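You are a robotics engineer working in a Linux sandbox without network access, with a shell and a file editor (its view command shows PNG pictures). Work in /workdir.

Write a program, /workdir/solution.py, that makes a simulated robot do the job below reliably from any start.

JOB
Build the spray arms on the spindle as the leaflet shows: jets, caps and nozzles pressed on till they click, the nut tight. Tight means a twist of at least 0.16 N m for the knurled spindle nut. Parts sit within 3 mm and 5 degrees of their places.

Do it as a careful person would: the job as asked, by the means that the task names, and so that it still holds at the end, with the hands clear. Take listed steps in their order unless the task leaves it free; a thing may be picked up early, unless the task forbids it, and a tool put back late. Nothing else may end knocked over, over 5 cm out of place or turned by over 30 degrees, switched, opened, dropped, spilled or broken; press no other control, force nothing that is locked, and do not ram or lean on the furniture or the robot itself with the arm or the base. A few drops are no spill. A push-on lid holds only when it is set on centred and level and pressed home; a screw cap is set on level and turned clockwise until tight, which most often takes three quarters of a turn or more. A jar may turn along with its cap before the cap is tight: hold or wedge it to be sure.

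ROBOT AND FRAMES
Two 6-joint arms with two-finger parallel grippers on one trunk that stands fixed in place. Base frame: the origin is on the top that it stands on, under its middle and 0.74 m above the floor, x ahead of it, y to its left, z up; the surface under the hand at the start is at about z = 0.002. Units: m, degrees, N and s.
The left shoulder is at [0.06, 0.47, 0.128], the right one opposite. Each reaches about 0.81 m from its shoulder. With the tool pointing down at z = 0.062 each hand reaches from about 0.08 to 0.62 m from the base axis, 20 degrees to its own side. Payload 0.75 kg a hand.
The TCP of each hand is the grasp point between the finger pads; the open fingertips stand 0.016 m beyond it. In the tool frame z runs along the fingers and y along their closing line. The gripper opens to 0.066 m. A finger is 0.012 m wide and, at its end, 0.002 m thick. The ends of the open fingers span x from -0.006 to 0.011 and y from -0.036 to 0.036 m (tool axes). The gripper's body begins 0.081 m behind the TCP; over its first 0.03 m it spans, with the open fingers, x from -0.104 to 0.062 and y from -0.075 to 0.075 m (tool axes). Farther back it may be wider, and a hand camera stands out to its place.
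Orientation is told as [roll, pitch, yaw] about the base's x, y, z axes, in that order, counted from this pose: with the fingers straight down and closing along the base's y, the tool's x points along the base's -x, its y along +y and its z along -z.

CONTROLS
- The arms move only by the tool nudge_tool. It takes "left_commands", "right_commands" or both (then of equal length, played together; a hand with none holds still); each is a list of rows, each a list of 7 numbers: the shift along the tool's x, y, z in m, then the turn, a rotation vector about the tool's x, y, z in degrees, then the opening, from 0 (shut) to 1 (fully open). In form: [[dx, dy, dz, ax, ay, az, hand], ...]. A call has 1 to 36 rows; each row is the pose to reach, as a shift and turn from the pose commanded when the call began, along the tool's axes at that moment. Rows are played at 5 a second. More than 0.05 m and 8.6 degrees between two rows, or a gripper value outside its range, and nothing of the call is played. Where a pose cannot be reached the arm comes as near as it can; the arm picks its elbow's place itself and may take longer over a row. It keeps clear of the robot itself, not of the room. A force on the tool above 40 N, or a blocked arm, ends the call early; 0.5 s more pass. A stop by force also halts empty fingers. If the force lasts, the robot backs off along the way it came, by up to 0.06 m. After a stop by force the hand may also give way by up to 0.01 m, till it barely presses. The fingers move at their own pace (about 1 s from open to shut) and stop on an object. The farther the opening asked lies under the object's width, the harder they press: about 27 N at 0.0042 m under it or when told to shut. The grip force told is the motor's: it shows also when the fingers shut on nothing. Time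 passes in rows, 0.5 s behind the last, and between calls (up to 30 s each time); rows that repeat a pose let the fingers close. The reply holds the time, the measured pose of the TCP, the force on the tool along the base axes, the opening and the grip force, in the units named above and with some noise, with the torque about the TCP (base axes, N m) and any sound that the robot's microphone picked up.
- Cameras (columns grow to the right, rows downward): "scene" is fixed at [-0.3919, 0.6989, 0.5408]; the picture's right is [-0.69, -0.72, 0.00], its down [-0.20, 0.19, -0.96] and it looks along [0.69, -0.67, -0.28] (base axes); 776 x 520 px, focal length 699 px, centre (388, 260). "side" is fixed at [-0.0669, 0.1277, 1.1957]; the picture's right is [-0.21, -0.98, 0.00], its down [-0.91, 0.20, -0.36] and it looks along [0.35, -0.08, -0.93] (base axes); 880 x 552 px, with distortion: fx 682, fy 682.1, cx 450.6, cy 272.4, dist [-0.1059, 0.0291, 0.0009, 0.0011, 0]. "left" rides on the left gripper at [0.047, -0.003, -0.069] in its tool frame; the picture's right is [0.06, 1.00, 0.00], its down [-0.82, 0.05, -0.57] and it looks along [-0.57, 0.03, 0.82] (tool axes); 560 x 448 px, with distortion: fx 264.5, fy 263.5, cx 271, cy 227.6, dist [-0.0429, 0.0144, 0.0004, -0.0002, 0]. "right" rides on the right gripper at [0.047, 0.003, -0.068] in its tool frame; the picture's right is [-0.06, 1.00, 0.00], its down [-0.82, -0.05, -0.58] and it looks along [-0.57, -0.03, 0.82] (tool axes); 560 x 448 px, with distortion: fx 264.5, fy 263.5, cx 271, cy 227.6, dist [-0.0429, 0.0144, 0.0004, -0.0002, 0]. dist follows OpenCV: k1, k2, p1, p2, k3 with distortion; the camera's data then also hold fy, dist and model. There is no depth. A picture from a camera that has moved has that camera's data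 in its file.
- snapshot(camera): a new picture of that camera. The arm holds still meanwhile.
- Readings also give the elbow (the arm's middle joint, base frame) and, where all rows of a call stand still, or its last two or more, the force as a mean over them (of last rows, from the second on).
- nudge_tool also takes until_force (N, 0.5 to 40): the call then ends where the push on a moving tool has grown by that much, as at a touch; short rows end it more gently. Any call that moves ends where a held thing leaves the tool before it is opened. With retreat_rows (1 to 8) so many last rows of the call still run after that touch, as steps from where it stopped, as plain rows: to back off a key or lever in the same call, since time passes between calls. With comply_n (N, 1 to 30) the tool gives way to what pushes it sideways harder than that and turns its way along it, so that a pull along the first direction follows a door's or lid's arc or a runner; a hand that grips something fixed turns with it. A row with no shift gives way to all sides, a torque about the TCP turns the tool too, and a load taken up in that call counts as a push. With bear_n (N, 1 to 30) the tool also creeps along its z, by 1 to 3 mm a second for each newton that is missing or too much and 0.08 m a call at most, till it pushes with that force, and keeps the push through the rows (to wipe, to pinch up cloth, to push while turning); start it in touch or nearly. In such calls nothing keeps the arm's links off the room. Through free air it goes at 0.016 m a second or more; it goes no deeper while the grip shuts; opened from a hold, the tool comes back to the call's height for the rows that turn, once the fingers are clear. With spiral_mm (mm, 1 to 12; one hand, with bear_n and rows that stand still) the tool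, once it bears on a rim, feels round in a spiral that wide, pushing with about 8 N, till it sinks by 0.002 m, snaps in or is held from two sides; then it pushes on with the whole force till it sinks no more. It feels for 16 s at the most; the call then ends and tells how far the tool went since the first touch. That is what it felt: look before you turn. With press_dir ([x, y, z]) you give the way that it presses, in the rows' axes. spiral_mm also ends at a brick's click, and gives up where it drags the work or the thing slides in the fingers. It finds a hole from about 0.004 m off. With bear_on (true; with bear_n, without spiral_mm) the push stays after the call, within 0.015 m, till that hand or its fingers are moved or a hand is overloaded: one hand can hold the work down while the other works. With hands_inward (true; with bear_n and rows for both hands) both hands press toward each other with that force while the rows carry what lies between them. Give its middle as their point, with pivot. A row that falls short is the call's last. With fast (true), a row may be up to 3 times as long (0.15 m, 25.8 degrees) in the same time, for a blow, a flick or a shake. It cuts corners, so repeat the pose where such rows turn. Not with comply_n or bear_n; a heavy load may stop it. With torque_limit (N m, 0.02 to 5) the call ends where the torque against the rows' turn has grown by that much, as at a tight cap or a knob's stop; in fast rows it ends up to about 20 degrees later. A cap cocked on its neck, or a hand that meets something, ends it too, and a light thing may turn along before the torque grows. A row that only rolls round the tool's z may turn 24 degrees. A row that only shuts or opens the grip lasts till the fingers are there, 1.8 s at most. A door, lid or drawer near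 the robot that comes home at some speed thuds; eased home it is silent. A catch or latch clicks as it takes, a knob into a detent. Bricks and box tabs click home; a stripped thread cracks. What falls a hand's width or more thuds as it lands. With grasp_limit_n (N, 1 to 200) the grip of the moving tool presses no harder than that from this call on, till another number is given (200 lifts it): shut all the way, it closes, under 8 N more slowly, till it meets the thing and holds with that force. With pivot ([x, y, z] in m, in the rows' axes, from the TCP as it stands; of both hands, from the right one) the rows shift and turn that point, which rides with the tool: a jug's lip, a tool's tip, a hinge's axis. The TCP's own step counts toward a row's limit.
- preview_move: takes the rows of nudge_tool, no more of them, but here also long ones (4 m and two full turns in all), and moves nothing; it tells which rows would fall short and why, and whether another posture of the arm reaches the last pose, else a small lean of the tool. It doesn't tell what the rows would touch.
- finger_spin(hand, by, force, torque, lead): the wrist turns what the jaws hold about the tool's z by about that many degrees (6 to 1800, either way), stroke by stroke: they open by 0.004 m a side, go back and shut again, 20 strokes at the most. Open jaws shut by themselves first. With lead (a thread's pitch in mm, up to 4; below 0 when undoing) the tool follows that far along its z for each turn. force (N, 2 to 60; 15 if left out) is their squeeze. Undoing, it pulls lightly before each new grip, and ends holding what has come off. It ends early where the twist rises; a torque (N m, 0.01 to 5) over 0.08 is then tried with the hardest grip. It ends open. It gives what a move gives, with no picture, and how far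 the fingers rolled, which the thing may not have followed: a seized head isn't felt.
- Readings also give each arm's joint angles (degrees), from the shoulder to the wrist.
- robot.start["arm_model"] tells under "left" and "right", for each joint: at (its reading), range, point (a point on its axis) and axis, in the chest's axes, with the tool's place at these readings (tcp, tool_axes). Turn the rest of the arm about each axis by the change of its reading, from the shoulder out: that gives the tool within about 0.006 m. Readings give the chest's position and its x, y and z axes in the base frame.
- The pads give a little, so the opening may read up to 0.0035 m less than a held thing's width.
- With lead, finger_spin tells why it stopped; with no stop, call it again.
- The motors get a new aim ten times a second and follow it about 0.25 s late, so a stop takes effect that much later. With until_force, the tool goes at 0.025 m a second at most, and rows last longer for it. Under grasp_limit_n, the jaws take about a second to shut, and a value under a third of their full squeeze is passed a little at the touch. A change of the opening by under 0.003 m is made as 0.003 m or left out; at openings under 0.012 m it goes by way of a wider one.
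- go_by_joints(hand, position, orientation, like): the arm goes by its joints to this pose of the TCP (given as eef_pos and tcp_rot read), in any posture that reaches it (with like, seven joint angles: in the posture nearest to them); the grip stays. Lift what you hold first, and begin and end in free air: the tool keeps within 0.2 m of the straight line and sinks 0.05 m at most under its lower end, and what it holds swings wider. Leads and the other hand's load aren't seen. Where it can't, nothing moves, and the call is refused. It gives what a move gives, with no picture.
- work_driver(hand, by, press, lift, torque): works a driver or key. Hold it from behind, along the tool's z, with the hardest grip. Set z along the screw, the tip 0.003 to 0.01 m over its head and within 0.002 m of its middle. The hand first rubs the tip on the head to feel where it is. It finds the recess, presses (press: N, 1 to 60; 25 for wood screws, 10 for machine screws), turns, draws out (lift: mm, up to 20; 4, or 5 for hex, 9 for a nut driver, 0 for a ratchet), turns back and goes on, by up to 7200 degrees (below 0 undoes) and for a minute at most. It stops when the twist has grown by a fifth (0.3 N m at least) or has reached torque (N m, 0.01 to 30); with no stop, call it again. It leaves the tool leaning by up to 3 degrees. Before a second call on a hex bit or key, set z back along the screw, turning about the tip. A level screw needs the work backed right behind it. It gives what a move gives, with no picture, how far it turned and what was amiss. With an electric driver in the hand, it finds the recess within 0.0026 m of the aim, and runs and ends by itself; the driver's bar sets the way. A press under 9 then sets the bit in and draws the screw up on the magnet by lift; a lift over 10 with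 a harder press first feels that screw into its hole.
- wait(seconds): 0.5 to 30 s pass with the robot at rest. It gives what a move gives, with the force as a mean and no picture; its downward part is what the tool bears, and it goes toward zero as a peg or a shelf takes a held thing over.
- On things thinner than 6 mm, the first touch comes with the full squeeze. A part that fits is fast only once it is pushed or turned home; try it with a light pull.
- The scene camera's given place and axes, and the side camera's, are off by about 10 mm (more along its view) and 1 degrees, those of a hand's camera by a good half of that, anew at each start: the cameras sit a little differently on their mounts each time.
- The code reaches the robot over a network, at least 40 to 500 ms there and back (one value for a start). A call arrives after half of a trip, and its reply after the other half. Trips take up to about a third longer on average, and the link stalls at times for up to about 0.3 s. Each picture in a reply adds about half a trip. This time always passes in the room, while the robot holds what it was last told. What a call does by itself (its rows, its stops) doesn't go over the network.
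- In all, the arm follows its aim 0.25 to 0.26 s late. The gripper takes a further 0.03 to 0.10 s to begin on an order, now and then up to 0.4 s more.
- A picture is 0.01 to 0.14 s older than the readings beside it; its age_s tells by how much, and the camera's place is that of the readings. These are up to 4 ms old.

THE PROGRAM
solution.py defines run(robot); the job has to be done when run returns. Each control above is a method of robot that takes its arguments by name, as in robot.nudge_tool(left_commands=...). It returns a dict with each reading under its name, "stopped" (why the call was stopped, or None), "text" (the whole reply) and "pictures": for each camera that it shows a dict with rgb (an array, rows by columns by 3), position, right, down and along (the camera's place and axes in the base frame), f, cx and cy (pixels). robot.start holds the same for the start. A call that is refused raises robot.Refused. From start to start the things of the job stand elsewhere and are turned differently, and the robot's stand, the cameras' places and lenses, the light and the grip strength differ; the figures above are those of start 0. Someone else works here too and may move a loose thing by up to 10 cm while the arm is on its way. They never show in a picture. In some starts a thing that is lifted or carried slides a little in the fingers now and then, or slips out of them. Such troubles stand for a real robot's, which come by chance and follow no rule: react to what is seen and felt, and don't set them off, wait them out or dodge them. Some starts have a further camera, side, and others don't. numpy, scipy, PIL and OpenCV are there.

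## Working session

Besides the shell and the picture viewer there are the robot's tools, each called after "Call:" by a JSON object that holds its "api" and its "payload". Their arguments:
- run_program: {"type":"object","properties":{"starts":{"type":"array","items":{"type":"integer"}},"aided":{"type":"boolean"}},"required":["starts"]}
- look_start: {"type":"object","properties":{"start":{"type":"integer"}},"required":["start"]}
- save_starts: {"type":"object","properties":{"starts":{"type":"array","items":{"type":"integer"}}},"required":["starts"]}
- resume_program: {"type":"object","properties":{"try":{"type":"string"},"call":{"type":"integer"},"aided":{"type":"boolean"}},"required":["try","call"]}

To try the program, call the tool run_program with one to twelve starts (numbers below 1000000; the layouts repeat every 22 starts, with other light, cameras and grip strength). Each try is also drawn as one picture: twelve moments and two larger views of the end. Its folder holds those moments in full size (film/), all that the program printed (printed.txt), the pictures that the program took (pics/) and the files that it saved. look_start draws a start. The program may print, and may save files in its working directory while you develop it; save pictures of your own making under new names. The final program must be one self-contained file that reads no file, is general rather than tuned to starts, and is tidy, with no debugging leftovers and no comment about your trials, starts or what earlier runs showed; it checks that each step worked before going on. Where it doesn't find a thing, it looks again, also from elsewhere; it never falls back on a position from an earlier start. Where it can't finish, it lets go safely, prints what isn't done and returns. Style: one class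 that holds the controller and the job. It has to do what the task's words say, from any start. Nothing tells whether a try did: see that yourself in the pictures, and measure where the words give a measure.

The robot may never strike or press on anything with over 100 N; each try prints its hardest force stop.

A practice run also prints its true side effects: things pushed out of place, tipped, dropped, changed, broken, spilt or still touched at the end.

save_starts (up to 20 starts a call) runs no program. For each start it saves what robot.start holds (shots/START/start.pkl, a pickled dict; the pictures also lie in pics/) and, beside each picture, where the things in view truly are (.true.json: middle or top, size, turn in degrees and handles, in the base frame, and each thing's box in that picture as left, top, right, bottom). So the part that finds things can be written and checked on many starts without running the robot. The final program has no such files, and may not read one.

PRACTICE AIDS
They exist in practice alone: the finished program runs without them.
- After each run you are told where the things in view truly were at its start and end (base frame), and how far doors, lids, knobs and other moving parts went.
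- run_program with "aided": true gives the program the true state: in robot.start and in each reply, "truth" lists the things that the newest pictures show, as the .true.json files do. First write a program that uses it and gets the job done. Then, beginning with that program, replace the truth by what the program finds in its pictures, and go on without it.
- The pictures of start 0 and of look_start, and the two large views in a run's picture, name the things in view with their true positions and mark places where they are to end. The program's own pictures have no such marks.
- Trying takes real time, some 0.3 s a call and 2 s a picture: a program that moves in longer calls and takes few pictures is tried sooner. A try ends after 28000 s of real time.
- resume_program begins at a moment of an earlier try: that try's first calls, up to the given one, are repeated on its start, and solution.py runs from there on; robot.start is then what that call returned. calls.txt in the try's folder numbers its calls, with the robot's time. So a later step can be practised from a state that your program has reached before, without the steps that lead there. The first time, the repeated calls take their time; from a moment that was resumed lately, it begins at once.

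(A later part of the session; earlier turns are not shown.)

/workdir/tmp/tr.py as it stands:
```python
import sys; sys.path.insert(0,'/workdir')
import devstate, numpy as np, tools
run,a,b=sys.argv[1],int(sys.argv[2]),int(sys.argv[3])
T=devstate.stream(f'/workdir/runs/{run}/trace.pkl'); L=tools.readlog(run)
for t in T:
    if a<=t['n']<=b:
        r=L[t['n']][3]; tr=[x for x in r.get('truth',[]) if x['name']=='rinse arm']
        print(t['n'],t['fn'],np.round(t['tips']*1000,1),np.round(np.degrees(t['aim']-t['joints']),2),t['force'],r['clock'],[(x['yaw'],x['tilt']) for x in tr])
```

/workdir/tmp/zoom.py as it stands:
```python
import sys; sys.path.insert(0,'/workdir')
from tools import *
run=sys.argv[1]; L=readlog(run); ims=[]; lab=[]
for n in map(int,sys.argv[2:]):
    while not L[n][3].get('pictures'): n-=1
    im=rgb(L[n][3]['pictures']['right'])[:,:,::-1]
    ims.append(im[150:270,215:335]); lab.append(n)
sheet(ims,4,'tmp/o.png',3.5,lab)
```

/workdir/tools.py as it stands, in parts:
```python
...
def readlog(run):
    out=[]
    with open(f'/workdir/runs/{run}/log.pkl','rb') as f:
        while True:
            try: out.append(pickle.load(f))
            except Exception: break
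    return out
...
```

```bash
cd /workdir; grep -h "TRY\|bear\|STOP\|SHIFT\|TROUB" runs/030_start8/debug.txt | cut -c1-420; cat runs/030_start8/printed.txt | tail
```

```text
33 TRY -100.00 0.40 0 zs -0.11 m(0.3 -0.2) (0.1 -0.6 -4.1|0.19 y-180.0 t2) (-1.6 -2.2 -5.8|0.10 y-179.0 t2) (-1.6 -2.4 -6.0|0.32 y-179.0 t2) (-1.9 -2.6 -7.0|0.44 y-179.0 t2) (-1.9 -2.8 -7.1|0.67 y-179.0 t2) W(-1.8 -3.1 -7.8|0.50 y-179.0 t2) W(-1.9 -3.4 -7.9|0.28 y-178.0 t2) SEEN [-0.79 -1.24 -7.01] turn 0.96 pivot 0.02
46 TRY -100.00 1.30 0 zs -0.96 m(1.7 0.1) (1.6 -0.3 -3.5|0.16 y-178.0 t2) (1.8 -0.3 -3.9|0.35 y-178.0 t2) (1.7 -0.3 -4.1|0.28 y-178.0 t2) (1.7 -0.8 -4.2|0.52 y-178.0 t2) W(1.7 -1.8 -4.3|0.56 y-177.0 t2) W(1.9 -0.9 -4.1|0.43 y-178.0 t2) SEEN [3.16 -1.49 -4.25] turn -0.40 pivot 0.17
64 TRY -100.00 -0.50 0 zs 0.07 m(-0.3 0.4) (-0.9 -1.2 -4.5|0.16 y-178.0 t2) (-0.8 -1.1 -4.8|0.40 y-178.0 t2) (-0.9 -0.9 -5.5|0.38 y-178.0 t2) (-0.8 -0.9 -5.8|0.51 y-178.0 t2) W(-0.8 -1.4 -6.5|0.23 y-177.0 t2) W(-0.8 -2.7 -6.4|0.23 y-177.0 t2) SEEN [-0.72 -1.04 -5.56] turn 0.70 pivot 0.14
77 TRY -100.00 0.40 0.90 zs -0.31 m(0.2 0.7) (0.6 0.7 -2.9|0.17 y-176.0 t1) (0.6 0.7 -3.4|0.41 y-176.0 t2) (0.3 0.7 -4.4|0.43 y-176.0 t2) (0.3 0.6 -4.7|0.66 y-176.0 t2) W(-1.4 -0.2 -6.1|0.43 y-176.0 t2) W(-1.4 -0.5 -6.3|0.42 y-176.0 t2) SEEN [-0.46 -0.94 -5.57] turn -0.33 pivot 2.63
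92 TRY -100.00 0.40 -0.90 zs -0.72 m(0.3 -1.0) (0.5 -0.9 -2.7|0.20 y-176.0 t1) (-1.6 -2.0 -5.0|0.12 y-176.0 t2) (-1.5 -2.0 -5.1|0.35 y-176.0 t2) (-1.5 -3.2 -5.3|0.58 y-175.0 t2) W(-1.4 -3.2 -6.6|0.24 y-175.0 t2) W(-1.6 -3.5 -6.8|0.22 y-175.0 t2) SEEN [-0.18 -1.07 -6.94] turn 0.98 pivot 2.64
105 TRY -100.00 0.40 0 zs -0.35 m(0.5 -0.2) (1.3 -0.5 -3.6|0.04 y-176.0 t2) (1.3 -0.5 -3.8|0.28 y-176.0 t2) (1.4 -0.5 -4.1|0.21 y-176.0 t2) (1.4 -0.6 -4.2|0.44 y-176.0 t2) (1.4 -0.7 -4.4|0.67 y-175.0 t2) W(1.4 -2.0 -4.7|0.42 y-175.0 t2) W(1.3 -2.5 -4.7|0.41 y-175.0 t2) SEEN [2.99 -1.34 -4.59] turn 0.22 pivot 3.09
123 TRY -100.00 0.40 0 zs -0.04 m(0.5 -0.4) (2.0 -0.6 -4.1|-0.06 y-175.0 t2) (2.1 -0.6 -4.3|0.11 y-175.0 t2) (2.0 -0.7 -4.5|0.28 y-175.0 t2) (2.1 -0.8 -4.5|0.52 y-175.0 t2) W(2.1 -0.6 -4.5|0.49 y-175.0 t2) W(2.3 -0.7 -4.8|0.48 y-175.0 t2) SEEN [2.83 -1.59 -4.57] turn -0.62 pivot 3.21
139 TRY -100.00 0.40 0 zs 0.13 m(0.7 -0.1) (1.8 -0.8 -3.1|0.05 y-175.0 t1) (1.7 -0.5 -3.7|0.21 y-175.0 t2) (1.7 -0.4 -3.9|0.47 y-175.0 t2) (1.8 -0.4 -4.2|0.69 y-175.0 t2) W(1.8 0.4 -4.4|0.41 y-175.0 t2) W(1.8 0.4 -4.5|0.30 y-175.0 t2) SEEN [2.65 -1.22 -4.35] turn -1.06 pivot 3.35
154 TRY 100.00 0.40 0 zs -0.29 m(0.2 0.1) (1.0 -1.2 -4.1|0.05 y-176.0 t2) (1.0 -1.4 -4.5|0.33 y-176.0 t2) (0.9 -1.5 -5.7|0.40 y-176.0 t2) (0.9 -2.0 -6.4|0.65 y-176.0 t2) W(0.9 -2.1 -6.5|0.46 y-176.0 t2) W(0.8 -2.2 -6.8|0.31 y-176.0 t2) SEEN [-0.31 -1.16 -6.51] turn -0.48 pivot 3.50
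169 TRY 100.00 1.30 0 zs -0.44 m(1.3 0.3) (1.2 -1.2 -3.7|0.08 y-176.0 t2) (1.2 -1.3 -4.1|0.33 y-176.0 t2) (1.3 -1.2 -5.7|0.44 y-176.0 t2) (1.1 -1.7 -6.8|0.37 y-176.0 t2) (1.1 -1.8 -6.8|0.74 y-176.0 t2) W(1.3 -2.0 -7.7|0.56 y-177.0 t2) W(1.4 -2.2 -7.9|0.55 y-177.0 t2) SEEN [-0.22 -1.13 -7.34] turn -0.23 pivot 3.30
181 TRY 100.00 -0.50 0 zs -0.14 m(-0.7 0.2) (-1.5 0.6 -3.4|0.22 y-177.0 t2) (-1.5 0.5 -3.9|0.56 y-177.0 t2) W(-1.3 -0.2 -3.9|0.33 y-177.0 t2) W(-1.4 0.9 -3.9|0.24 y-177.0 t2) SEEN [-2.85 -0.15 -3.45] turn 0.77 pivot 3.29
194 TRY 100.00 0.40 0.90 zs -0.01 m(0.5 1.1) (1.3 0.3 -2.9|0.20 y-176.0 t1) (1.7 0.3 -4.6|0.33 y-176.0 t2) (1.8 0.1 -5.0|0.64 y-176.0 t2) W(1.7 0.1 -6.1|0.33 y-176.0 t2) W(1.6 -0.1 -6.1|0.22 y-177.0 t2) SEEN [-0.02 -1.17 -5.70] turn 1.13 pivot 4.76
205 TRY 100.00 0.40 -0.90 zs -0.59 m(0.5 -1.0) (0.6 -1.1 -3.3|0.33 y-178.0 t2) (0.8 -1.1 -3.8|0.51 y-178.0 t2) W(0.8 -1.0 -3.6|0.34 y-178.0 t2) W(0.6 -0.6 -3.6|0.29 y-178.0 t2) SEEN [-1.10 1.33 -3.45] turn -0.83 pivot 4.96
217 TRY 100.00 0.40 0 zs -0.31 m(0.5 0.4) (2.0 -0.6 -3.9|0.11 y-178.0 t2) (2.0 -0.7 -4.4|0.35 y-178.0 t2) (2.2 -1.6 -6.0|0.40 y-179.0 t2) (2.1 -1.5 -6.2|0.75 y-179.0 t2) W(1.9 -1.5 -7.3|0.44 y-179.0 t2) W(2.0 -0.9 -7.1|0.34 y-178.0 t2) SEEN [-0.22 -1.14 -6.85] turn 0.50 pivot 5.28
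218   bear 6 [235.20 -225.67 132.68] 5.50 0
219   bear 10 [235.37 -225.67 132.01] 11.40 0
220   bear 14 [235.06 -224.83 131.03] 18.60 0
221   bear 18 [234.97 -224.89 127.65] 17.30 1
222 TRY pressed True y-179.0 t2
251 TRY -55.00 0.40 0 zs 0.08 m(0.2 -0.3) (0.3 0.3 -1.1|0.38 y-178.0 t2) (0.3 0.5 -1.7|0.55 y-178.0 t2) W(0.2 0.7 -2.0|0.37 y-178.0 t2) W(0.3 1.3 -2.2|0.32 y-177.0 t2) SEEN [1.09 0.38 -0.82] turn 2.30 pivot 2.82
262 TRY -55.00 1.30 0 zs -0.80 m(1.0 -0.3) (-0.3 0.5 -1.2|0.43 y-178.0 t2) (-0.2 0.5 -2.0|0.55 y-178.0 t2) W(-0.3 0.8 -2.1|0.40 y-177.0 t2) W(-0.4 1.4 -2.6|0.30 y-177.0 t2) SEEN [1.10 0.43 -0.98] turn 1.70 pivot 2.73
277   SHIFT 0.98 [0.21 0.48 3.73] [-2.38 -0.50 -57.24]
277 TRY -55.00 -0.50 0 zs -0.37 m(-0.1 -0.5) (-0.5 -1.1 -0.2|0.74 y-179.0 t2) W(-0.4 -0.2 -0.8|0.32 y-178.0 t2) W(-0.4 0.0 -0.9|0.29 y-178.0 t2) SEEN [0.83 -0.04 -1.90] turn 1.34 pivot -2.38
280 TRY not straight
310 TRY -55.00 0.40 0.90 zs -0.38 m(0.4 1.2) (-0.4 2.0 -1.8|0.24 y-177.0 t2) (-0.4 2.0 -2.3|0.50 y-178.0 t2) (0.0 2.0 -2.8|0.69 y-177.0 t2) W(-0.3 2.3 -3.4|0.46 y-177.0 t2) W(-0.3 2.4 -3.6|0.39 y-177.0 t2) SEEN [1.09 0.08 -2.42] turn 2.80 pivot 4.83
323 TRY -55.00 0.40 -0.90 zs -0.85 m(0.5 -1.2) (0.1 -0.6 -1.5|0.43 y-179.0 t1) (0.2 -0.4 -3.2|0.43 y-179.0 t2) (0.2 -0.3 -3.4|0.69 y-179.0 t2) W(0.1 -0.2 -3.7|0.38 y-178.0 t2) W(-0.0 0.7 -3.8|0.38 y-178.0 t2) SEEN [1.18 0.07 -2.52] turn 1.30 pivot 4.89
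334 TRY -55.00 0.40 0 zs -0.94 m(0.7 -0.3) (0.2 -0.0 -1.0|0.38 y-178.0 t1) (-0.0 0.2 -2.4|0.50 y-178.0 t2) (-0.1 0.2 -2.7|0.70 y-178.0 t2) W(-0.2 0.3 -3.3|0.47 y-178.0 t2) W(-0.3 0.5 -3.4|0.43 y-177.0 t2) SEEN [1.09 0.12 -2.34] turn 1.46 pivot 4.78
335   bear 6 [390.22 -215.76 134.54] 6.50 0
336   bear 10 [390.10 -216.03 133.48] 11.20 0
337   bear 14 [390.28 -216.07 133.05] 19.00 0
338   bear 18 [390.03 -215.76 128.54] 19.50 0
339   bear 22 [389.99 -215.46 126.34] 32.10 0
340   bear 26 [389.95 -215.45 126.14] 36.10 0
341 STOP stopped in row 3 (right hand): the force on the tool passed its limit at 40 N (the readings are from after the stop); the commanded pose is now the measured one [-2.00 -1.10 2.20]
342   bear 30 [389.95 -215.26 126.72] 1.50 0
343 TRY pressed False y-177.0 t2
346   SHIFT 0.95 [-0.89 0.26 -3.23] [3.68 0.07 -57.18]
346 TRY not straight
374 TRY -55.00 0.40 0 zs -0.16 m(0.4 0.0) (0.3 0.1 -1.6|0.34 y-177.0 t2) (0.2 0.2 -1.8|0.61 y-177.0 t2) W(0.3 0.6 -2.4|0.33 y-177.0 t2) W(-0.2 1.5 -2.1|0.27 y-176.0 t2) SEEN [1.03 0.61 -1.09] turn 2.29 pivot 1.53
389 TRY -55.00 0.40 0 zs -0.76 m(0.6 -0.2) (-0.2 1.2 -1.9|0.40 y-175.0 t2) (-0.2 1.3 -2.1|0.59 y-175.0 t2) W(-0.1 1.5 -2.3|0.43 y-175.0 t2) W(-0.0 1.6 -2.2|0.35 y-175.0 t2) SEEN [1.04 0.60 -1.21] turn 1.79 pivot 1.46
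401 TRY 55.00 0.40 0 zs 0.05 m(0.7 -0.3) (-0.0 -0.7 -0.9|0.52 y-173.0 t2) W(0.0 -0.4 -1.3|0.31 y-173.0 t2) W(0.2 2.1 -1.6|0.22 y-175.0 t2) SEEN [0.17 1.00 -0.38] turn -1.57 pivot 3.70
412 TRY 55.00 1.30 0 zs 0.13 m(1.1 -0.1) (0.2 0.0 -0.8|0.54 y-174.0 t2) W(0.1 0.1 -1.2|0.25 y-174.0 t2) W(-0.2 1.0 -1.5|0.20 y-175.0 t2) SEEN [0.21 0.77 -0.27] turn -0.84 pivot 4.11
427 TRY 55.00 -0.50 0 zs 0.08 m(-0.3 -0.5) (-0.1 0.4 -1.2|0.55 y-175.0 t2) W(-0.1 0.8 -1.5|0.32 y-175.0 t2) W(-0.1 0.7 -1.8|0.32 y-175.0 t2) SEEN [0.21 0.75 -0.59] turn -0.76 pivot 4.06
442 TRY 55.00 0.40 0.90 zs 0.05 m(0.1 0.5) (0.5 0.2 -1.4|0.53 y-175.0 t2) W(0.7 1.5 -1.8|0.38 y-176.0 t2) W(0.5 2.3 -1.9|0.26 y-178.0 t2) SEEN [0.30 0.80 -0.44] turn -3.22 pivot 4.48
453 TRY 55.00 0.40 -0.90 zs 0.00 m(0.4 -0.9) (0.5 0.1 -1.3|0.51 y-177.0 t2) W(0.3 0.8 -1.8|0.18 y-178.0 t2) W(0.7 1.5 -2.1|0.16 y-179.0 t2) SEEN [0.28 0.74 -0.54] turn -1.85 pivot 4.02
468 TRY 55.00 0.40 0 zs -0.29 m(0.5 -0.1) (0.5 -0.0 -0.7|0.55 y-178.0 t2) W(0.4 0.9 -1.7|0.18 y-179.0 t2) W(0.4 1.1 -1.7|0.20 y-179.0 t2) SEEN [0.31 0.69 -0.59] turn -1.40 pivot 4.01
480 TRY 55.00 0.40 0 zs -0.12 m(0.6 -0.3) (0.1 0.4 -1.1|0.51 y-180.0 t2) W(0.2 0.2 -1.8|0.26 y-180.0 t2) W(0.1 1.3 -2.2|0.05 y179.0 t2) SEEN [0.34 0.73 -0.68] turn -1.79 pivot 3.98
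491 TRY 55.00 0.40 0 zs 0.16 m(0.2 -0.2) (0.6 -0.0 -1.3|0.50 y179.0 t2) W(0.5 0.2 -1.8|0.14 y179.0 t2) W(0.9 0.9 -2.1|0.13 y178.0 t2) SEEN [0.33 0.78 -0.64] turn -1.56 pivot 3.74
```

```bash
cd /workdir; awk '$1>=740 && $1<=880' runs/025_start2/debug.txt | grep "press\|sink\|bear\|held\|depth\|stub" | cut -c1-150; python3 tmp/zoom.py 030_start8 33 46 123 154 181 251 310 401 412 442 480 491
```

```text
744   held 0.79 [3.49 0.52 17.62] [0.57 0.05 -57.29] 12.90
744 press rinse nozzle -100.00 0.00 (445.0 -230.0 143.3 yaw -0.1 tilt 179.4)
746   held 0.83 [3.44 0.51 17.64] [0.61 0.02 -57.29] 12.90
746   stub 0.75 [441.86 -229.40 136.03]
748   held 0.79 [3.59 0.52 17.51] [0.30 0.01 -57.29] 12.90
748   stub 0.70 [441.47 -229.38 136.26]
750   held 0.83 [3.48 0.53 17.58] [0.63 0.03 -57.29] 12.90
750   stub 0.70 [441.44 -229.38 136.30]
756   sink [-0.37 -0.10 10.11] 0.69 2.10
757   sink [-0.07 -0.00 8.51] 2.45 4.50
758   sink [0.24 0.27 2.25] -1.18 -2.00
762   sink [0.18 0.08 -0.71] -2.14 -2.60
763   sink [0.42 0.04 -2.40] -0.68 -1.40
764   sink [0.19 -0.11 -4.96] -0.99 -0.90
765   sink [0.33 0.39 -5.55] -0.29 1.40
766   sink [0.43 1.01 -5.85] 1.79 9.80
767   sink [0.66 1.04 -6.76] 3.65 8.40
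768   bear 6 [441.40 -228.37 129.85] 10.20 0
769   bear 10 [441.44 -228.41 128.87] 16.60 0
770   bear 14 [440.95 -228.30 123.63] 12.90 1
771   depth True -13.28
782   held 0.78 [3.93 0.62 18.88] [-0.44 0.01 -57.29] 13.30
782 press rinse nozzle 100.00 0.00 (245.1 -229.6 144.6 yaw -0.2 tilt 179.6)
784   held 0.80 [3.88 0.46 18.73] [-0.14 0.02 -57.30] 13.30
784   stub 0.70 [241.48 -223.52 135.66]
786   held 0.76 [3.87 0.50 18.78] [0.08 0.08 -57.30] 13.30
786   stub 1.00 [242.15 -232.71 135.93]
788   held 0.76 [3.99 0.49 18.66] [-0.26 0.04 -57.30] 13.30
788   stub 1.00 [242.21 -232.74 135.78]
791   sink [-0.04 -0.23 5.52] 0.14 0.50
792   sink [0.10 0.17 3.03] 0.30 1.20
794   sink [0.04 -0.13 1.95] 0.34 0.10
795   sink [0.01 0.13 -1.42] -0.32 -0.30
796   sink [-0.15 0.56 -2.70] 0.56 2.90
797   sink [-0.38 0.76 -5.06] 0.58 1.90
798   sink [-0.25 1.52 -5.74] 1.46 5.20
799   sink [-0.48 1.77 -6.63] 3.12 8.20
800   bear 6 [241.77 -231.31 130.82] 6.00 0
801   bear 10 [241.74 -231.21 130.63] 11.10 0
802   bear 14 [241.82 -231.04 130.14] 15.10 0
803   bear 18 [242.09 -231.27 129.15] 17.30 0
804   bear 22 [241.82 -231.05 125.22] 18.10 1
805   depth True -12.24
822   held 0.81 [3.40 0.53 19.32] [-0.07 0.05 -57.30] 12.90
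822 press rinse nozzle -55.00 0.03 (399.7 -227.8 145.0 yaw 1.9 tilt 179.9)
824   held 0.74 [3.37 0.51 19.42] [-0.30 0.03 -57.30] 12.90
824   stub 0.90 [396.47 -228.48 135.09]
826   held 0.80 [3.43 0.51 19.41] [-0.56 0.01 -57.29] 12.90
826   stub 0.90 [396.57 -228.47 134.93]
828   held 0.80 [3.47 0.53 19.38] [-0.55 0.02 -57.29] 12.90
828   stub 0.90 [396.58 -228.46 134.95]
829   sink [0.08 -0.37 0.07] -2.04 0.90
830   sink [0.67 -0.47 -2.23] 0.25 3.40
831   sink [0.31 -0.55 -3.41] 1.46 5.00
832   sink [0.41 -0.45 -3.71] 3.69 10.00
833   sink [0.54 -0.49 -5.10] 4.54 8.40
834   bear 6 [396.62 -229.37 132.24] 9.20 0
835   bear 10 [396.59 -229.60 131.45] 13.30 0
836   bear 14 [396.54 -229.71 127.19] 11.90 1
837   depth True -10.14
848   held 0.82 [3.65 0.48 19.25] [-0.44 -0.06 -57.29] 12.90
848 press rinse nozzle 55.00 0.01 (289.8 -229.9 145.0 yaw 0.3 tilt 179.6)
850   held 0.85 [3.54 0.46 19.41] [-0.00 -0.05 -57.30] 12.90
850   stub 1.00 [286.35 -229.29 136.13]
853   held 0.85 [3.72 0.46 19.21] [-0.38 -0.10 -57.29] 12.90
853   stub 1.00 [286.42 -229.30 136.12]
859   held 0.82 [3.69 0.44 19.15] [-0.31 -0.03 -57.29] 12.90
859   stub 1.00 [286.07 -229.33 136.76]
862   sink [-0.10 0.12 3.75] 0.83 2.90
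863   sink [0.10 0.18 0.38] 0.25 0.30
864   sink [0.60 -0.54 -2.00] 0.30 -0.70
865   sink [0.47 -0.06 -4.17] -0.09 -1.00
866   sink [0.57 0.01 -4.67] 1.86 4.00
867   sink [0.74 0.48 -5.46] 3.08 8.50
868   sink [0.54 0.61 -6.63] 3.86 11.30
869   bear 6 [286.36 -228.89 132.30] 8.90 0
870   bear 10 [286.36 -228.89 132.30] 12.50 0
871   bear 14 [286.36 -228.99 132.10] 16.30 0
872   bear 18 [286.46 -229.02 131.31] 18.20 0
873   bear 22 [286.43 -229.15 129.62] 22.40 0
874   bear 26 [286.14 -229.45 126.95] 24.40 1
875   depth True -11.99
```

View /workdir/tmp/o.png

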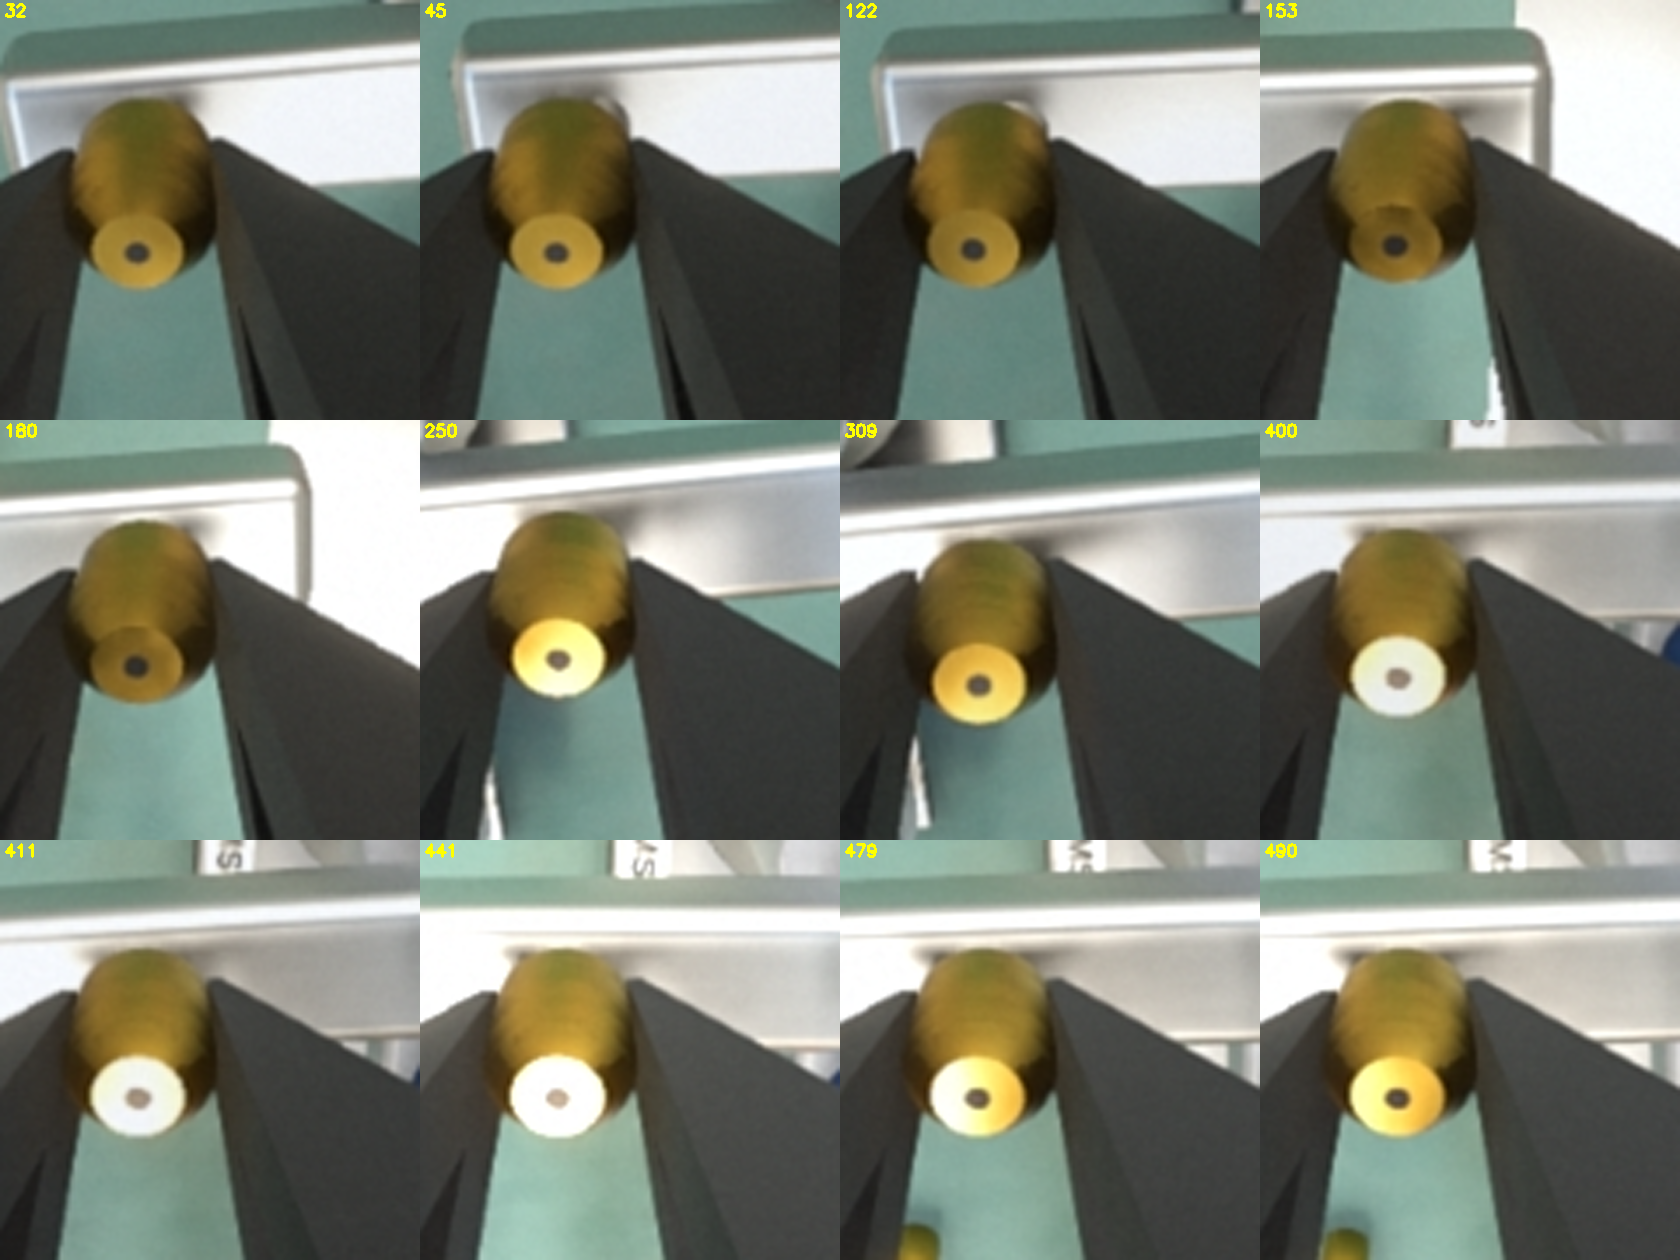

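```bash
cd /workdir; awk '$1<=12 || ($1>=222 && $1<=402)' runs/030_start8/debug.txt | grep -v "track\|bear\|stub" | cut -c1-150
```

```text
1 pick rinse nozzle (274.0 -120.6 0.2 yaw 0.1 tilt 0.2) 0.00 0.00 30.00
3   seen 0.97 (273.7 -120.8 0.4 yaw 0.1 tilt 0.5)
6   seen 0.88 (273.8 -120.7 0.4 yaw 0.1 tilt 0.4)
222 TRY pressed True y-179.0 t2
227 pick rinse nozzle (202.7 -504.1 -1.5 yaw -0.0 tilt 1.7) -10.00 0.00 30.00
229   seen 0.93 (203.0 -503.7 -1.3 yaw -0.0 tilt 0.3)
233   seen 0.93 (203.0 -503.9 -0.7 yaw -0.0 tilt 0.2)
236   seen 0.94 (203.0 -503.8 -0.3 yaw -0.0 tilt 0.3)
236   at grip [0.53 -0.31 -0.04]
239   held 0.90 [4.32 1.14 19.94] [0.42 0.07 -57.29] 13.00
242   held 0.94 [4.37 1.19 20.84] [2.81 0.09 -57.23] 13.00
251   held 0.96 [4.42 1.23 20.75] [2.82 0.01 -57.23] 13.00
251 TRY -55.00 0.40 0 zs 0.08 m(0.2 -0.3) (0.3 0.3 -1.1|0.38 y-178.0 t2) (0.3 0.5 -1.7|0.55 y-178.0 t2) W(0.2 0.7 -2.0|0.37 y-178.0 t2) W(0.3 1.3 -2.2
254   held 0.94 [4.42 1.19 20.83] [2.70 0.09 -57.23] 13.00
262   held 0.96 [4.45 1.24 20.80] [2.73 0.00 -57.23] 13.00
262 TRY -55.00 1.30 0 zs -0.80 m(1.0 -0.3) (-0.3 0.5 -1.2|0.43 y-178.0 t2) (-0.2 0.5 -2.0|0.55 y-178.0 t2) W(-0.3 0.8 -2.1|0.40 y-177.0 t2) W(-0.4 1.4
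265   held 0.94 [4.45 1.21 20.84] [2.65 0.08 -57.23] 13.00
277   SHIFT 0.98 [0.21 0.48 3.73] [-2.38 -0.50 -57.24]
277   held 0.98 [4.78 1.18 23.34] [-2.38 -0.50 -57.24] 13.00
277 TRY -55.00 -0.50 0 zs -0.37 m(-0.1 -0.5) (-0.5 -1.1 -0.2|0.74 y-179.0 t2) W(-0.4 -0.2 -0.8|0.32 y-178.0 t2) W(-0.4 0.0 -0.9|0.29 y-178.0 t2) SEEN 
280   held 0.98 [4.77 1.15 23.44] [-2.61 -0.56 -57.23] 13.00
280 TRY not straight
280 set down (400.0 -413.9 0.6 yaw 0.0 tilt 0.6) (403.7 -415.0 24.2 yaw -0.0 tilt 177.4)
287   left 0.99 (400.9 -414.5 0.3 yaw -0.5 tilt 0.3)
287 pick rinse nozzle (400.9 -414.5 0.3 yaw -0.5 tilt 0.3) 0.00 0.00 30.00
289   seen 0.99 (401.0 -414.5 0.4 yaw -0.5 tilt 0.3)
291   seen 0.91 (400.7 -414.2 0.3 yaw -0.5 tilt 0.2)
294   seen 0.94 (400.8 -414.3 0.7 yaw -0.5 tilt 0.2)
294   at grip [-0.47 -0.18 -1.59]
297   held 0.90 [2.55 1.03 18.55] [0.45 0.06 -57.29] 13.00
300   held 0.90 [2.86 1.08 19.13] [1.18 0.05 -57.28] 13.00
310   held 0.89 [2.18 1.17 19.14] [4.83 0.05 -57.09] 13.00
310 TRY -55.00 0.40 0.90 zs -0.38 m(0.4 1.2) (-0.4 2.0 -1.8|0.24 y-177.0 t2) (-0.4 2.0 -2.3|0.50 y-178.0 t2) (0.0 2.0 -2.8|0.69 y-177.0 t2) W(-0.3 2.3
313   held 0.91 [2.21 1.19 19.17] [4.73 0.04 -57.10] 13.00
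323   held 0.91 [2.15 1.17 19.17] [4.89 0.03 -57.09] 13.00
323 TRY -55.00 0.40 -0.90 zs -0.85 m(0.5 -1.2) (0.1 -0.6 -1.5|0.43 y-179.0 t1) (0.2 -0.4 -3.2|0.43 y-179.0 t2) (0.2 -0.3 -3.4|0.69 y-179.0 t2) W(0.1 -
326   held 0.89 [2.16 1.18 19.23] [4.76 -0.00 -57.10] 13.00
334   held 0.91 [2.18 1.19 19.17] [4.78 -0.03 -57.10] 13.00
334 TRY -55.00 0.40 0 zs -0.94 m(0.7 -0.3) (0.2 -0.0 -1.0|0.38 y-178.0 t1) (-0.0 0.2 -2.4|0.50 y-178.0 t2) (-0.1 0.2 -2.7|0.70 y-178.0 t2) W(-0.2 0.3 
341 STOP stopped in row 3 (right hand): the force on the tool passed its limit at 40 N (the readings are from after the stop); the commanded pose is n
343 TRY pressed False y-177.0 t2
346   SHIFT 0.95 [-0.89 0.26 -3.23] [3.68 0.07 -57.18]
346   held 0.95 [1.52 0.96 15.24] [3.68 0.07 -57.18] 12.50
346 TRY not straight
346 set down (428.0 -368.0 3.4 yaw 0.0 tilt 0.1) (430.5 -369.0 18.5 yaw -0.0 tilt 176.3)
353   left 0.97 (427.4 -369.6 0.1 yaw -0.5 tilt 0.3)
353 pick rinse nozzle (427.4 -369.6 0.1 yaw -0.5 tilt 0.3) 0.00 0.00 30.00
355   seen 0.97 (427.3 -369.6 0.2 yaw -0.5 tilt 0.3)
357   seen 0.95 (427.2 -369.5 0.3 yaw -0.5 tilt 0.3)
359   seen 0.90 (427.3 -369.4 0.9 yaw -0.5 tilt 0.4)
359   at grip [0.47 -0.01 -1.90]
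362   held 0.83 [4.41 1.21 17.82] [2.24 0.09 -57.25] 13.00
365   held 0.94 [4.26 1.24 18.42] [1.63 -0.08 -57.27] 13.00
374   held 0.94 [4.30 1.26 18.37] [1.53 -0.12 -57.28] 13.00
374 TRY -55.00 0.40 0 zs -0.16 m(0.4 0.0) (0.3 0.1 -1.6|0.34 y-177.0 t2) (0.2 0.2 -1.8|0.61 y-177.0 t2) W(0.3 0.6 -2.4|0.33 y-177.0 t2) W(-0.2 1.5 -2.
377   held 0.94 [4.26 1.22 18.40] [1.63 -0.01 -57.27] 13.00
389   held 0.94 [4.27 1.29 18.37] [1.46 -0.07 -57.28] 13.00
389 TRY -55.00 0.40 0 zs -0.76 m(0.6 -0.2) (-0.2 1.2 -1.9|0.40 y-175.0 t2) (-0.2 1.3 -2.1|0.59 y-175.0 t2) W(-0.1 1.5 -2.3|0.43 y-175.0 t2) W(-0.0 1.6
393   held 0.94 [4.22 1.26 18.29] [1.91 0.05 -57.26] 13.00
401   held 0.88 [3.96 1.34 18.19] [3.70 -0.06 -57.18] 13.00
401 TRY 55.00 0.40 0 zs 0.05 m(0.7 -0.3) (-0.0 -0.7 -0.9|0.52 y-173.0 t2) W(0.0 -0.4 -1.3|0.31 y-173.0 t2) W(0.2 2.1 -1.6|0.22 y-175.0 t2) SEEN [0.17 
```

```bash
cd /workdir; python3 tmp/tr.py 030_start8 327 346; python3 - <<'F'
from tools import *
L=readlog('030_start8')
for n,name,kw,r in L:
    for l in r.get('text','').splitlines():
        if 'heard' in l or 'slip' in l or 'left the' in l: print(n,l)
for n in (236,237,238,240,294,295,296,298,335,336,337,338,339,340,341,342,343,344): 
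    r=L[n][3]; print(n,r.get('right_gripper_width'),r.get('right_gripper_force'),[(t['centre'],t['tilt']) for t in r.get('truth',[]) if 'nozzle' in t['name']])
print(L[338][3]['text'])
F
python3 tmp/zoom.py 030_start8 239 242 277 280 297 300 310 334 346 362 365 374
```

```text
327 slacken [ 390.7 -216.8  148. ] [ 0.12 -0.56 -0.46  0.05  0.14  0.25] [2.6, 2.2, 1.3] 1607.8 [(-178.0, 0)]
328 sink [ 390.6 -216.2  137.1] [ 0.07  0.24 -0.37  0.01 -0.    0.34] [-4.0, -2.1, 3.6] 1609.7 [(-178.0, 1)]
329 sink [ 390.4 -216.   135.7] [ 0.08  0.36 -0.44 -0.1   0.05  0.47] [-4.6, -2.2, 3.1] 1610.8 [(-178.0, 2)]
330 sink [ 390.3 -216.   135.4] [ 0.11  0.56 -0.4  -0.15 -0.    0.51] [-1.8, 0.3, 7.9] 1611.7 [(-178.0, 2)]
331 capture [ 390.3 -215.9  134.8] [ 0.13  0.33 -0.19 -0.22 -0.29  0.45] [-8.9, -5.0, 5.7] 1614.3 [(-178.0, 2)]
332 capture [ 390.1 -215.7  134.7] [ 0.06  0.29 -0.15 -0.13 -0.34  0.36] [-2.4, -0.5, 7.8] 1616.9 [(-177.0, 2)]
334 bear [ 390.2 -215.8  134.5] [ 0.22  0.56 -0.21 -0.18 -0.03  0.27] [-7.5, -4.5, 6.5] 1618.5 [(-177.0, 2)]
335 bear [ 390.1 -216.   133.5] [ 0.15  0.86 -0.01 -0.16  0.05  0.17] [-3.4, -2.2, 11.2] 1619.6 [(-178.0, 2)]
336 bear [ 390.3 -216.1  133. ] [ 0.12  1.18  0.48 -0.22 -0.13  0.22] [1.9, 2.0, 19.0] 1620.8 [(-178.0, 2)]
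337 bear [ 390.  -215.8  128.5] [ 0.07  0.97  0.79 -0.37 -0.14  0.26] [1.5, 3.0, 19.5] 1622.0 [(-178.0, 2)]
338 bear [ 390.  -215.5  126.3] [ 0.02  1.55  1.22 -0.49 -0.33  0.25] [5.3, 4.3, 32.1] 1623.2 [(-177.0, 2)]
339 bear [ 390.  -215.4  126.1] [-0.    2.16  1.56 -0.62 -0.36  0.19] [3.0, 2.6, 36.1] 1624.3 [(-177.0, 2)]
341 bear [ 389.9 -215.3  126.7] [ 0.08 -0.9  -0.38  0.07 -0.14  0.18] [1.2, 1.0, 1.5] 1626.1 [(-177.0, 2)]
342 bear [ 390.2 -215.1  127. ] [-0.07 -0.32 -0.5   0.58 -0.34  0.37] [-7.8, -6.3, 0.2] 1627.3 [(-177.0, 2)]
343 move [ 391.  -215.1  147.3] [ 0.13 -1.59 -0.95 -0.17  0.33  0.36] [-0.8, -0.3, -7.6] 1628.9 [(-178.0, 0)]
344 move [ 391.7 -239.9  151.7] [-0.25 -1.5  -0.01  0.25  0.02 -0.6 ] [11.5, 7.1, 3.0] 1630.2 [(-178.0, 0)]
346 move [ 425.  -370.2   24.7] [ 0.16 -0.23 -0.24  0.    0.12 -0.02] [1.6, 0.6, 4.1] 1637.2 [(-178.0, 0)]
220 heard: snap
236 0.013 26.3 [([0.44, -0.438, 0.011], 0), ([0.252, -0.366, 0.011], 0)]
237 0.013 25.4 [([0.44, -0.438, 0.011], 0), ([0.252, -0.366, 0.011], 0)]
238 None None [([0.44, -0.438, 0.011], 0), ([0.252, -0.366, 0.011], 0)]
240 0.013 25.8 [([0.44, -0.438, 0.011], 0), ([0.252, -0.366, 0.011], 0)]
294 0.013 26.3 [([0.44, -0.438, 0.011], 0), ([0.252, -0.366, 0.011], 0)]
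295 0.013 25.6 [([0.44, -0.438, 0.011], 0), ([0.252, -0.366, 0.011], 0)]
296 None None [([0.44, -0.438, 0.011], 0), ([0.252, -0.366, 0.011], 0)]
298 0.013 25.8 [([0.44, -0.438, 0.011], 0), ([0.252, -0.366, 0.011], 0)]
335 0.013 25.9 [([0.44, -0.438, 0.011], 0), ([0.252, -0.366, 0.011], 0)]
336 0.013 25.9 [([0.44, -0.438, 0.011], 0), ([0.252, -0.366, 0.011], 0)]
337 0.0125 26.4 [([0.44, -0.438, 0.011], 0), ([0.252, -0.366, 0.011], 0)]
338 0.0125 25.7 [([0.44, -0.438, 0.011], 0), ([0.252, -0.366, 0.011], 0)]
339 0.0125 25.8 [([0.44, -0.438, 0.011], 0), ([0.252, -0.366, 0.011], 0)]
340 0.0125 26.2 [([0.44, -0.438, 0.011], 0), ([0.252, -0.366, 0.011], 0)]
341 0.0125 25.9 [([0.44, -0.438, 0.011], 0), ([0.252, -0.366, 0.011], 0)]
342 0.0125 26.4 [([0.44, -0.438, 0.011], 0), ([0.252, -0.366, 0.011], 0)]
343 0.0125 26.8 [([0.44, -0.438, 0.011], 0), ([0.252, -0.366, 0.011], 0)]
344 0.0125 25.9 [([0.44, -0.438, 0.011], 0), ([0.252, -0.366, 0.011], 0)]
clock: 1623.2
left_eef_pos: [0.3006, 0.4698, 0.3246]
left_tcp_rot: [0.0, 0.9, -0.1]
left_ft_force: [0.6, -0.6, -0.3]
left_torque: [0.02, -0.02, 0.01]
left_gripper_width: 0.066
left_gripper_force: 0.1
left_joint angles: [0.0, -18.9, 0.0, 90.8, 0.0, 109.1, -0.1]
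left_elbow: [0.0191, 0.47, 0.431]
right_eef_pos: [0.3997, -0.2318, 0.1419]
right_tcp_rot: [-0.5, 0.1, -86.1]
right_ft_force: [5.3, 4.3, 32.1]
right_torque: [0.08, 0.4, -0.05]
right_gripper_width: 0.0125
right_gripper_force: 25.7
right_joint angles: [34.8, 12.6, 0.0, 90.2, 0.4, 77.6, 120.8]
right_elbow: [0.161, -0.3989, 0.408]
right joints allow a turn about the tool's z of: [50.0, -290.0]
chest position: [-0.0, 0.0001, 0.128]
chest axes: [[1.0, 0.0, 0.0004], [0.0, 1.0, -0.0002], [-0.0004, 0.0002, 1.0]]
```

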